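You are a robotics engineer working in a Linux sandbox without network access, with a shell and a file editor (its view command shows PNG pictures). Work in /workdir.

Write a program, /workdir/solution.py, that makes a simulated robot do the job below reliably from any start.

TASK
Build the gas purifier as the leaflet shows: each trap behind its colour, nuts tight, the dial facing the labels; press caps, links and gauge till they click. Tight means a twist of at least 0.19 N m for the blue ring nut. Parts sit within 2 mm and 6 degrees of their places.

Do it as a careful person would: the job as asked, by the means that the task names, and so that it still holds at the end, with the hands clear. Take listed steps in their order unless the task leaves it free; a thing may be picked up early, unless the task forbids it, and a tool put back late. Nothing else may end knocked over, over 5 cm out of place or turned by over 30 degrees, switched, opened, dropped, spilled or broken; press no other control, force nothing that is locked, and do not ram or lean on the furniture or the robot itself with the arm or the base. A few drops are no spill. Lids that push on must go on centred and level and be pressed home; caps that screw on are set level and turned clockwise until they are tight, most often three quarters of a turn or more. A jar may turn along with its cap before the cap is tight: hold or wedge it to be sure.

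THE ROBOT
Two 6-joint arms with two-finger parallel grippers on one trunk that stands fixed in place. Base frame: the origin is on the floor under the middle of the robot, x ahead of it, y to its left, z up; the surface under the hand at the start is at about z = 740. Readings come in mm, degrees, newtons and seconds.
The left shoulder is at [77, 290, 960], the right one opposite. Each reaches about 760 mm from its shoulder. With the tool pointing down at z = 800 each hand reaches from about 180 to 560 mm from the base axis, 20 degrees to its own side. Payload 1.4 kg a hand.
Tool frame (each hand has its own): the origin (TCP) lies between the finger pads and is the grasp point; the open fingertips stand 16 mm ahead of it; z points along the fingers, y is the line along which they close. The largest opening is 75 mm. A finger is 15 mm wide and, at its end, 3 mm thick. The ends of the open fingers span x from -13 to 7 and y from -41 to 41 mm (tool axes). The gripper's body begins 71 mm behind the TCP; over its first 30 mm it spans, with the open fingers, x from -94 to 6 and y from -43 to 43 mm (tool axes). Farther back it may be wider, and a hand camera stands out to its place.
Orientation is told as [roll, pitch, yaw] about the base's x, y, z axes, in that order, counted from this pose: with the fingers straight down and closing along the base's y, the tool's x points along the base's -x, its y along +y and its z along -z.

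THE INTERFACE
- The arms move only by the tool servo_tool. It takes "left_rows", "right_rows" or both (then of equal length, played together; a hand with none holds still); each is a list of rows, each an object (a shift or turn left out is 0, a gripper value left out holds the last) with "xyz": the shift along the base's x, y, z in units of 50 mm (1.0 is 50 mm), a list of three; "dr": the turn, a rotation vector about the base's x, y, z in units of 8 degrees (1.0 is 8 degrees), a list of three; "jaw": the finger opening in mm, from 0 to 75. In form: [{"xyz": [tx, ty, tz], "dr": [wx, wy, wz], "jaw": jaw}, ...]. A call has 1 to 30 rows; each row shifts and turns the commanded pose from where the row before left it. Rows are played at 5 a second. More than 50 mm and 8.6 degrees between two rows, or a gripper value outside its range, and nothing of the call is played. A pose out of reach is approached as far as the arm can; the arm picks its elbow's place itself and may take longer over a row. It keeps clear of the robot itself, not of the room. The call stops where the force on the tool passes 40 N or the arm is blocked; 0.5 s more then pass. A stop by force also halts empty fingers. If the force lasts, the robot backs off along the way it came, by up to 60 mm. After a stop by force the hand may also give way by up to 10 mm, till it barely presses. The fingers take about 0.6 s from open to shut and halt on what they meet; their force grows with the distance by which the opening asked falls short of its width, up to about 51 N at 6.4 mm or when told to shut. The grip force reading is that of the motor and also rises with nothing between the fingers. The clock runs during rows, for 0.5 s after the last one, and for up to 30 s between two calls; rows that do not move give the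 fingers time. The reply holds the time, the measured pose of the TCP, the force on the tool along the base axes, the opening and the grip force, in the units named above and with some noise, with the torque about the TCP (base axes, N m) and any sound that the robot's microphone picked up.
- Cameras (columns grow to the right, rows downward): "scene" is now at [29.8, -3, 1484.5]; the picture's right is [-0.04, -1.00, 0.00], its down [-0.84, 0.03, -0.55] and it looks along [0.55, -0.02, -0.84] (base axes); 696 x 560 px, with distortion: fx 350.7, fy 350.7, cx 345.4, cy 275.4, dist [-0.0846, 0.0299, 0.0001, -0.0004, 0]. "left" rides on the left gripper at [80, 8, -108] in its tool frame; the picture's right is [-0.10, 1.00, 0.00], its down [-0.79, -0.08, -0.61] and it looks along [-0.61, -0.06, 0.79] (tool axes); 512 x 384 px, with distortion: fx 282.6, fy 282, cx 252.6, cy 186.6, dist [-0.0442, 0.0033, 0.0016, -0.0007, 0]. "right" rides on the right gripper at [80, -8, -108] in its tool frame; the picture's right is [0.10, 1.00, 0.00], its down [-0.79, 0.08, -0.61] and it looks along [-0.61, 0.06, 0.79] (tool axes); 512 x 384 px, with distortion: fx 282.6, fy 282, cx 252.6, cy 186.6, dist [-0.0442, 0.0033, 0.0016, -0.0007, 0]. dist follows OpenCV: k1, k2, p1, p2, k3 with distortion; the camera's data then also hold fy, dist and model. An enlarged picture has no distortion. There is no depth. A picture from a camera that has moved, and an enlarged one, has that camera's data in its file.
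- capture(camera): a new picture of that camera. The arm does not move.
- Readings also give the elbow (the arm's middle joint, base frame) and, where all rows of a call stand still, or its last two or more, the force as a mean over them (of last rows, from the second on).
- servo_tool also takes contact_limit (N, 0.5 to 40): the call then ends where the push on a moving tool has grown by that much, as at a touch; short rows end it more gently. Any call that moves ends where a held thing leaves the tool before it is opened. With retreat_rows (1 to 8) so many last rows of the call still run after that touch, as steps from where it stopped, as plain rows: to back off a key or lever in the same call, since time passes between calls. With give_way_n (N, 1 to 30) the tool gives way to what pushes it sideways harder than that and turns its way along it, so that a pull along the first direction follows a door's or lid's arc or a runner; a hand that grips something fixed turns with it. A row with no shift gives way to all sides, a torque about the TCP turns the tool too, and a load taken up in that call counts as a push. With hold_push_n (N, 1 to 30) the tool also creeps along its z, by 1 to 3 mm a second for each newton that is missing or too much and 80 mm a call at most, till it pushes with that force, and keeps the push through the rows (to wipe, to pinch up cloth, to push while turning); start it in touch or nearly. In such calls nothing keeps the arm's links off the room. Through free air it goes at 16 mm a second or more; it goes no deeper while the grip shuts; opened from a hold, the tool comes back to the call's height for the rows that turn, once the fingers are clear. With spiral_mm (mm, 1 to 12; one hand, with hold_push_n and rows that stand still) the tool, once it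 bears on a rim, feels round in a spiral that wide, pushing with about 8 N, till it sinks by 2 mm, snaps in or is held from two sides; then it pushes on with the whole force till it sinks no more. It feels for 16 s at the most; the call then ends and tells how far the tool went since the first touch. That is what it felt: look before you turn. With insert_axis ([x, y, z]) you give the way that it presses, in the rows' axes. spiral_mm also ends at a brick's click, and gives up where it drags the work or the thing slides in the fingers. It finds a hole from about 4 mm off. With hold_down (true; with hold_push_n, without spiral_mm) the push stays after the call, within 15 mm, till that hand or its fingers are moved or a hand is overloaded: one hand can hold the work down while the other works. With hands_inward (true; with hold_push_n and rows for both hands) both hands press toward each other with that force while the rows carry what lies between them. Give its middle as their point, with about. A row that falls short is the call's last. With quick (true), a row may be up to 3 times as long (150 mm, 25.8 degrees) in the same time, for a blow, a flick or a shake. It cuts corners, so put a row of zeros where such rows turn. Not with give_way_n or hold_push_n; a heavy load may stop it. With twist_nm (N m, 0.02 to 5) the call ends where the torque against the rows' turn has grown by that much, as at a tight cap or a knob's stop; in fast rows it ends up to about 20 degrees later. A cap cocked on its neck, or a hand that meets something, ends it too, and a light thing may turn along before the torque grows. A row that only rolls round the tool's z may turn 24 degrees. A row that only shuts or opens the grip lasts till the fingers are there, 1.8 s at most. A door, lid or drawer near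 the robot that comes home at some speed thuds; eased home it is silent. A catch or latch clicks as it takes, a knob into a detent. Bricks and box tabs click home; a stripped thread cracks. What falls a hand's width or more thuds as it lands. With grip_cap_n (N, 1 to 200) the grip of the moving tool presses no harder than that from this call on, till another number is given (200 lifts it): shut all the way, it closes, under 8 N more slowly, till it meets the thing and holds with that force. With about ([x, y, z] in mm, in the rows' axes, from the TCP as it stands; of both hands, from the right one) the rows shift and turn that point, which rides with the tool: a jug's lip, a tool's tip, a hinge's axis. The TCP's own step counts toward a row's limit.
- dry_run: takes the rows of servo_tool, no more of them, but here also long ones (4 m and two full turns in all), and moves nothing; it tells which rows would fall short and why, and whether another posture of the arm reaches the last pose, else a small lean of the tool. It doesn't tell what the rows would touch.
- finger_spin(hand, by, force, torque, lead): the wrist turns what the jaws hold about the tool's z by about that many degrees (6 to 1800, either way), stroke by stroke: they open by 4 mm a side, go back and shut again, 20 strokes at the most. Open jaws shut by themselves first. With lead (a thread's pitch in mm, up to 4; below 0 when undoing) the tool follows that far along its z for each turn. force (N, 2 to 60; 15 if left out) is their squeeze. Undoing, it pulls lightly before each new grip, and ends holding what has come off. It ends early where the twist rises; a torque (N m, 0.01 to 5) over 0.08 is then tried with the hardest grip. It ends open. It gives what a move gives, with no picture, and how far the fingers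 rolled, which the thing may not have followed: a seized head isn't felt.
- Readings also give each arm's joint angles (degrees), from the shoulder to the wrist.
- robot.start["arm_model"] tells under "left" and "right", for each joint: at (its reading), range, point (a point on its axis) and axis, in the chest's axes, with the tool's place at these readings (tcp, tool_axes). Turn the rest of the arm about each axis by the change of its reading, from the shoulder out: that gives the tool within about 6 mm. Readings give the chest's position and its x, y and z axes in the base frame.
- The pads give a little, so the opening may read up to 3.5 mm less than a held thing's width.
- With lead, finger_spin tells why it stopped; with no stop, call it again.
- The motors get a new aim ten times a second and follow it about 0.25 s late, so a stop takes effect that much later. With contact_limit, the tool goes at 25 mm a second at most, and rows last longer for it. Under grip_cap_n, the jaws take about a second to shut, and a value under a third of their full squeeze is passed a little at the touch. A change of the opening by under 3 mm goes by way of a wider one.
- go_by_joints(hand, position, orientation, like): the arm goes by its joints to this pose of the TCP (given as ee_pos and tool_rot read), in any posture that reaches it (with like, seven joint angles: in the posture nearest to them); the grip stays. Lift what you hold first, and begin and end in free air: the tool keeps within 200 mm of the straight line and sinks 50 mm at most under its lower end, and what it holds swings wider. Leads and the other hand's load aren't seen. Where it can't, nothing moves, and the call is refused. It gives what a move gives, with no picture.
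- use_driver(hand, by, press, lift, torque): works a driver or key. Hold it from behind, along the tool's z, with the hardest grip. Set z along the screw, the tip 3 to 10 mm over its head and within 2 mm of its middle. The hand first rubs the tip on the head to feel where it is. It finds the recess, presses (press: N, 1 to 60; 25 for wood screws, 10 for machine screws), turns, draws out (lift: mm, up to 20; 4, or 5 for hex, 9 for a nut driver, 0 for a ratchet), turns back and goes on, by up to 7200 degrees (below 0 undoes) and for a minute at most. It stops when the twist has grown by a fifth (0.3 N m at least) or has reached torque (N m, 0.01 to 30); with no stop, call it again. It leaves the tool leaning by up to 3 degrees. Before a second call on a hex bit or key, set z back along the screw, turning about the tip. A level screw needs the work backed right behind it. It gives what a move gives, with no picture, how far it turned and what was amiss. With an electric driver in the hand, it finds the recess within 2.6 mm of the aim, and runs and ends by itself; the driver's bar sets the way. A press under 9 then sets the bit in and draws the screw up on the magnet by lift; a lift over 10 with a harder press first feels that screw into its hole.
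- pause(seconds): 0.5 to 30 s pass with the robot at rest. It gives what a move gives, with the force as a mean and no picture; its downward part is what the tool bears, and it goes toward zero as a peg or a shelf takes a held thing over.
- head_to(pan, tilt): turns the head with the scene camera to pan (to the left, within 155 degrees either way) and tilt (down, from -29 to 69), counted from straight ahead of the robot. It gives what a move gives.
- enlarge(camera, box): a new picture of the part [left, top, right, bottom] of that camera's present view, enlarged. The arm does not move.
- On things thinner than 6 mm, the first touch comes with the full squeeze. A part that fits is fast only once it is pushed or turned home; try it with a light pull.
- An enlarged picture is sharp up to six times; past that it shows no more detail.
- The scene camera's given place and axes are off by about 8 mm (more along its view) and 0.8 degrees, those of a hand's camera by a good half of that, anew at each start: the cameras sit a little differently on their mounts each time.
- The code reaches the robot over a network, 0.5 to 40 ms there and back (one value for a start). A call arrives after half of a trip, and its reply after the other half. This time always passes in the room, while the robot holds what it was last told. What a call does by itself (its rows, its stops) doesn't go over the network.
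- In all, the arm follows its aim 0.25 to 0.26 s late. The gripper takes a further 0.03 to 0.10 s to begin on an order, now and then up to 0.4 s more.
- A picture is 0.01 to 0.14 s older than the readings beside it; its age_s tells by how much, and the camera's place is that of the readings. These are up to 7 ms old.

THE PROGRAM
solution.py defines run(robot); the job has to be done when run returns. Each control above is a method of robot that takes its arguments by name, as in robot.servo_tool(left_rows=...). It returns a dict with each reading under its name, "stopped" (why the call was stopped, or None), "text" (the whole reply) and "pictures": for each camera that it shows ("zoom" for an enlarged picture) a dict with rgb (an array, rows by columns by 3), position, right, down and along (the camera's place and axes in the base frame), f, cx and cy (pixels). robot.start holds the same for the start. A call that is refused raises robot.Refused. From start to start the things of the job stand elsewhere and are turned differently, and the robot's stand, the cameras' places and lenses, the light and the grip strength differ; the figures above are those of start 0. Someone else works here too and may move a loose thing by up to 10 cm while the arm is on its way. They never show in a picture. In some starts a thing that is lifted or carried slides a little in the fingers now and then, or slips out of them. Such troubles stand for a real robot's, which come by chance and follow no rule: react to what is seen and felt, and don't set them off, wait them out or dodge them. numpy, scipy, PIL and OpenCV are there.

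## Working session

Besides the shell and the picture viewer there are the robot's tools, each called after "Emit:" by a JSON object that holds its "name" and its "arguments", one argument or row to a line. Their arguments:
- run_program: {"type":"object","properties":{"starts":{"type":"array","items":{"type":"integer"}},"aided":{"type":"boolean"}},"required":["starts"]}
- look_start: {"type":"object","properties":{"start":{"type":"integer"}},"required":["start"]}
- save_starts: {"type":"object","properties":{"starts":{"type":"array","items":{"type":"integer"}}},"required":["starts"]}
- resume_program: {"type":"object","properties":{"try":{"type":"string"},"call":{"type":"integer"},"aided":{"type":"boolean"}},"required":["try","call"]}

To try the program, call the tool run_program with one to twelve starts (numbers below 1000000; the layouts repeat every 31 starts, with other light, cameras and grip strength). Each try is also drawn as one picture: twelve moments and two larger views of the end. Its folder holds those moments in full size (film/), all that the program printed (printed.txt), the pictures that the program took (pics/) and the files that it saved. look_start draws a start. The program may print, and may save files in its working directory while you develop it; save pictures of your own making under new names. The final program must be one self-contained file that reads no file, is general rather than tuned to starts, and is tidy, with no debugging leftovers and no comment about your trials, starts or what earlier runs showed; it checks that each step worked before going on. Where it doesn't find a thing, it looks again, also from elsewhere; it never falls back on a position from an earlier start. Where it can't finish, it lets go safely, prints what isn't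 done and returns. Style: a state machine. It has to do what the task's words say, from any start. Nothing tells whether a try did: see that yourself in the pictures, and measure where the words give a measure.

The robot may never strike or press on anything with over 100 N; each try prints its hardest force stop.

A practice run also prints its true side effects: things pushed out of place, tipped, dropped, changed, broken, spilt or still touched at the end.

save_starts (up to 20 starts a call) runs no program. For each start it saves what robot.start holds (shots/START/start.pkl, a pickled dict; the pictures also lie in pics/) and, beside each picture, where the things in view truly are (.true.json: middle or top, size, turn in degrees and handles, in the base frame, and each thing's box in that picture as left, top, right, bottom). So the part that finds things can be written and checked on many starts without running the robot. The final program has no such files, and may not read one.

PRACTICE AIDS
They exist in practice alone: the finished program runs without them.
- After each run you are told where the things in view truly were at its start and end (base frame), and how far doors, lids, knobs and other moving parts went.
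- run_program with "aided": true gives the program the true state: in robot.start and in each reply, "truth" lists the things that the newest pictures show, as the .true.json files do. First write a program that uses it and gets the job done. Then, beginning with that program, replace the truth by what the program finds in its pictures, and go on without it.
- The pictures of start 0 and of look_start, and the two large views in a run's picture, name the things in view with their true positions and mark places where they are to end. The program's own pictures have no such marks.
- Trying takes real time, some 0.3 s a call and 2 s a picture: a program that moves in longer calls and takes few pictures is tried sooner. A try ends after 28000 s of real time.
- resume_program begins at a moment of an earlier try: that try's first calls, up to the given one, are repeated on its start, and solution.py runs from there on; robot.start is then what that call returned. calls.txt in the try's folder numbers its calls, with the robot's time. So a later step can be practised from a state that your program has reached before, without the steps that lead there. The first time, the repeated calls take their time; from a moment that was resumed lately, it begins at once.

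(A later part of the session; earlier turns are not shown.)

View /tmp/a.jpg

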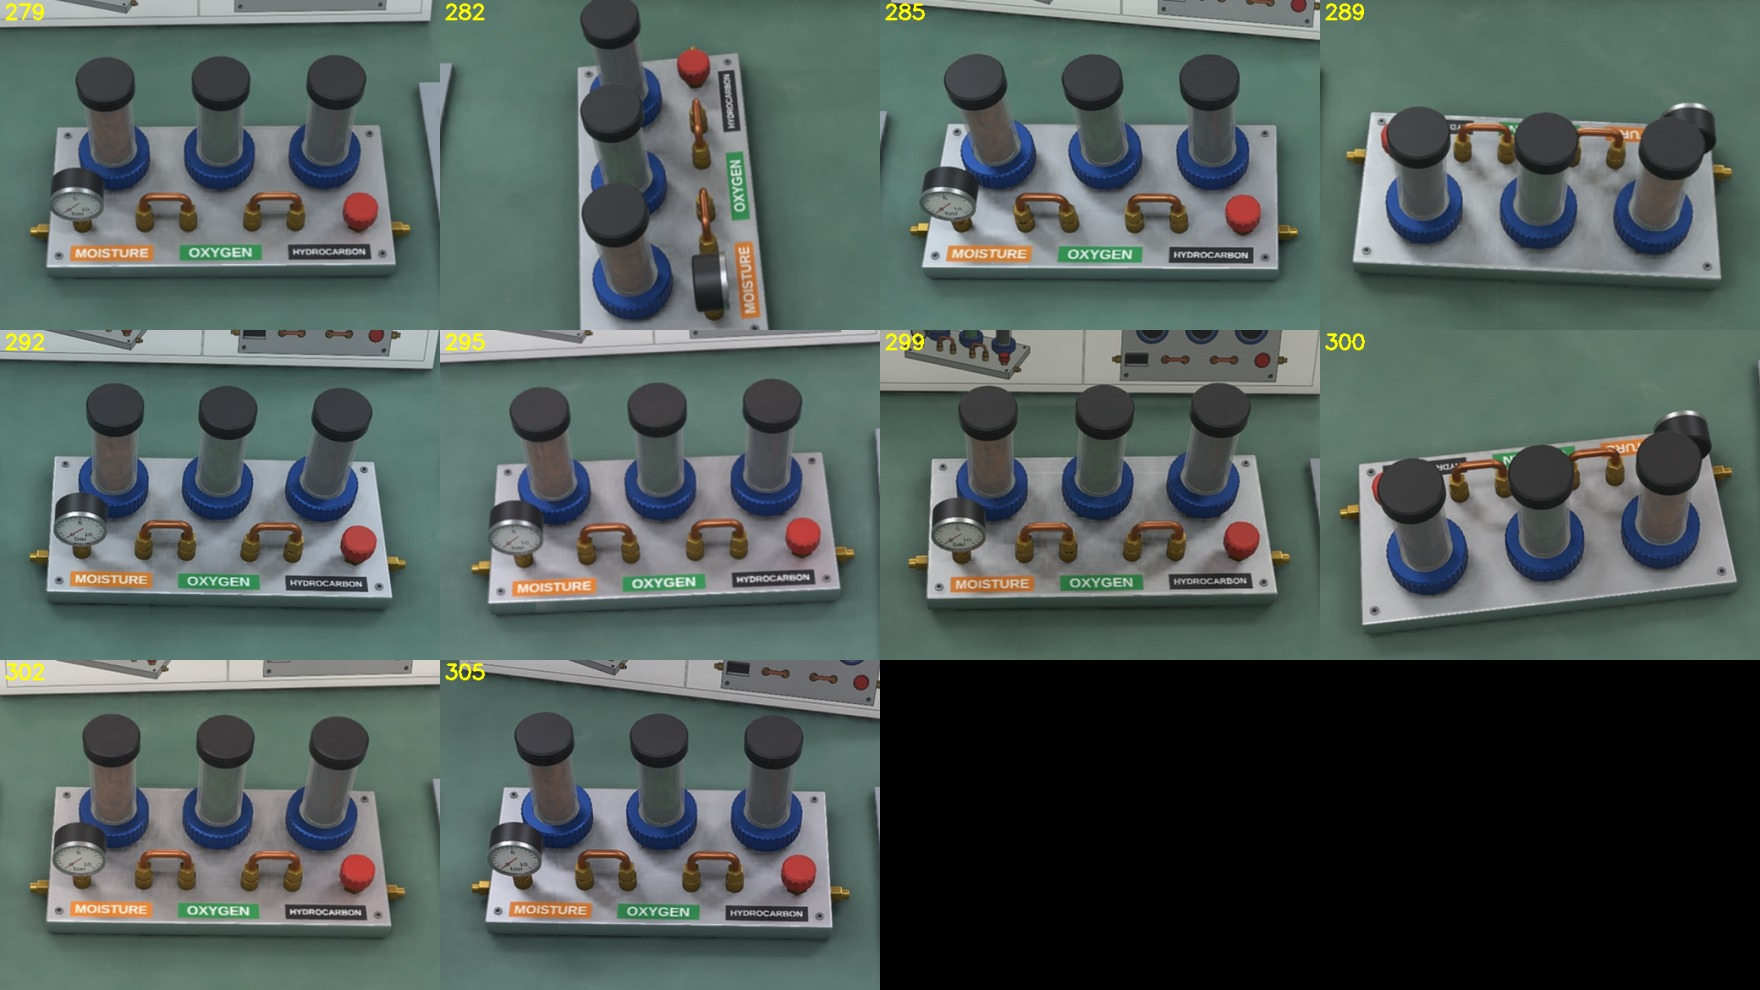

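View /tmp/b.jpg

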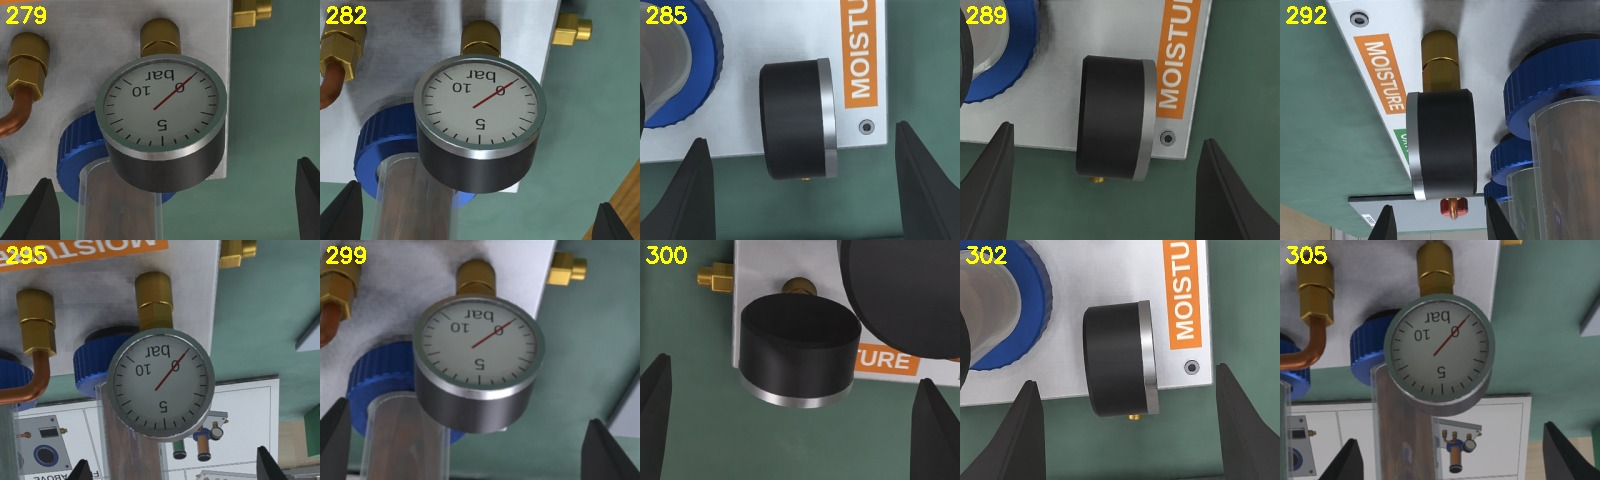

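```bash
cd /workdir; cmp solution.py runs/052_start279/solution.py && echo same; wc -l solution.py; head -32 solution.py; grep -n "#" solution.py | grep -v "# ----"; grep -n "print(" solution.py; grep -c "left the tool" runs/052_*/printed.txt
```

```text
same
2728 solution.py
from contextlib import suppress
from copy import copy
from dataclasses import dataclass
from enum import Enum, auto
from functools import cached_property
from itertools import pairwise, product

import cv2
import numpy as np
from scipy.spatial import ConvexHull
from scipy.spatial.transform import Rotation

# ---------------------------------------------------------------- geometry

EX, EY, EZ = np.eye(3)
DEG = np.pi / 180
norm = np.linalg.norm


def unit(v):
    v = np.asarray(v, float)
    return v / np.maximum(norm(v, axis=-1, keepdims=True), 1e-12)


def turn(vector):
    """Rotation matrix of a rotation vector."""
    return cv2.Rodrigues(np.asarray(vector, float))[0]


def turn_of(R):
    """Rotation vector of a rotation matrix."""
    return Rotation.from_matrix(R).as_rotvec()
2161:        print(f"Setback ({state.name.lower()}): {setback}")
2720:            print(f"The hands could not be taken clear: {setback}.")
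2722:        print(f"Not done: {', '.join(left)}. Last trouble: {self.trouble}." if left else "The purifier is built.")
runs/052_start279/printed.txt:2
runs/052_start282/printed.txt:0
runs/052_start285/printed.txt:0
runs/052_start289/printed.txt:0
runs/052_start292/printed.txt:3
runs/052_start295/printed.txt:1
runs/052_start299/printed.txt:0
runs/052_start300/printed.txt:2
runs/052_start302/printed.txt:1
runs/052_start305/printed.txt:2
```

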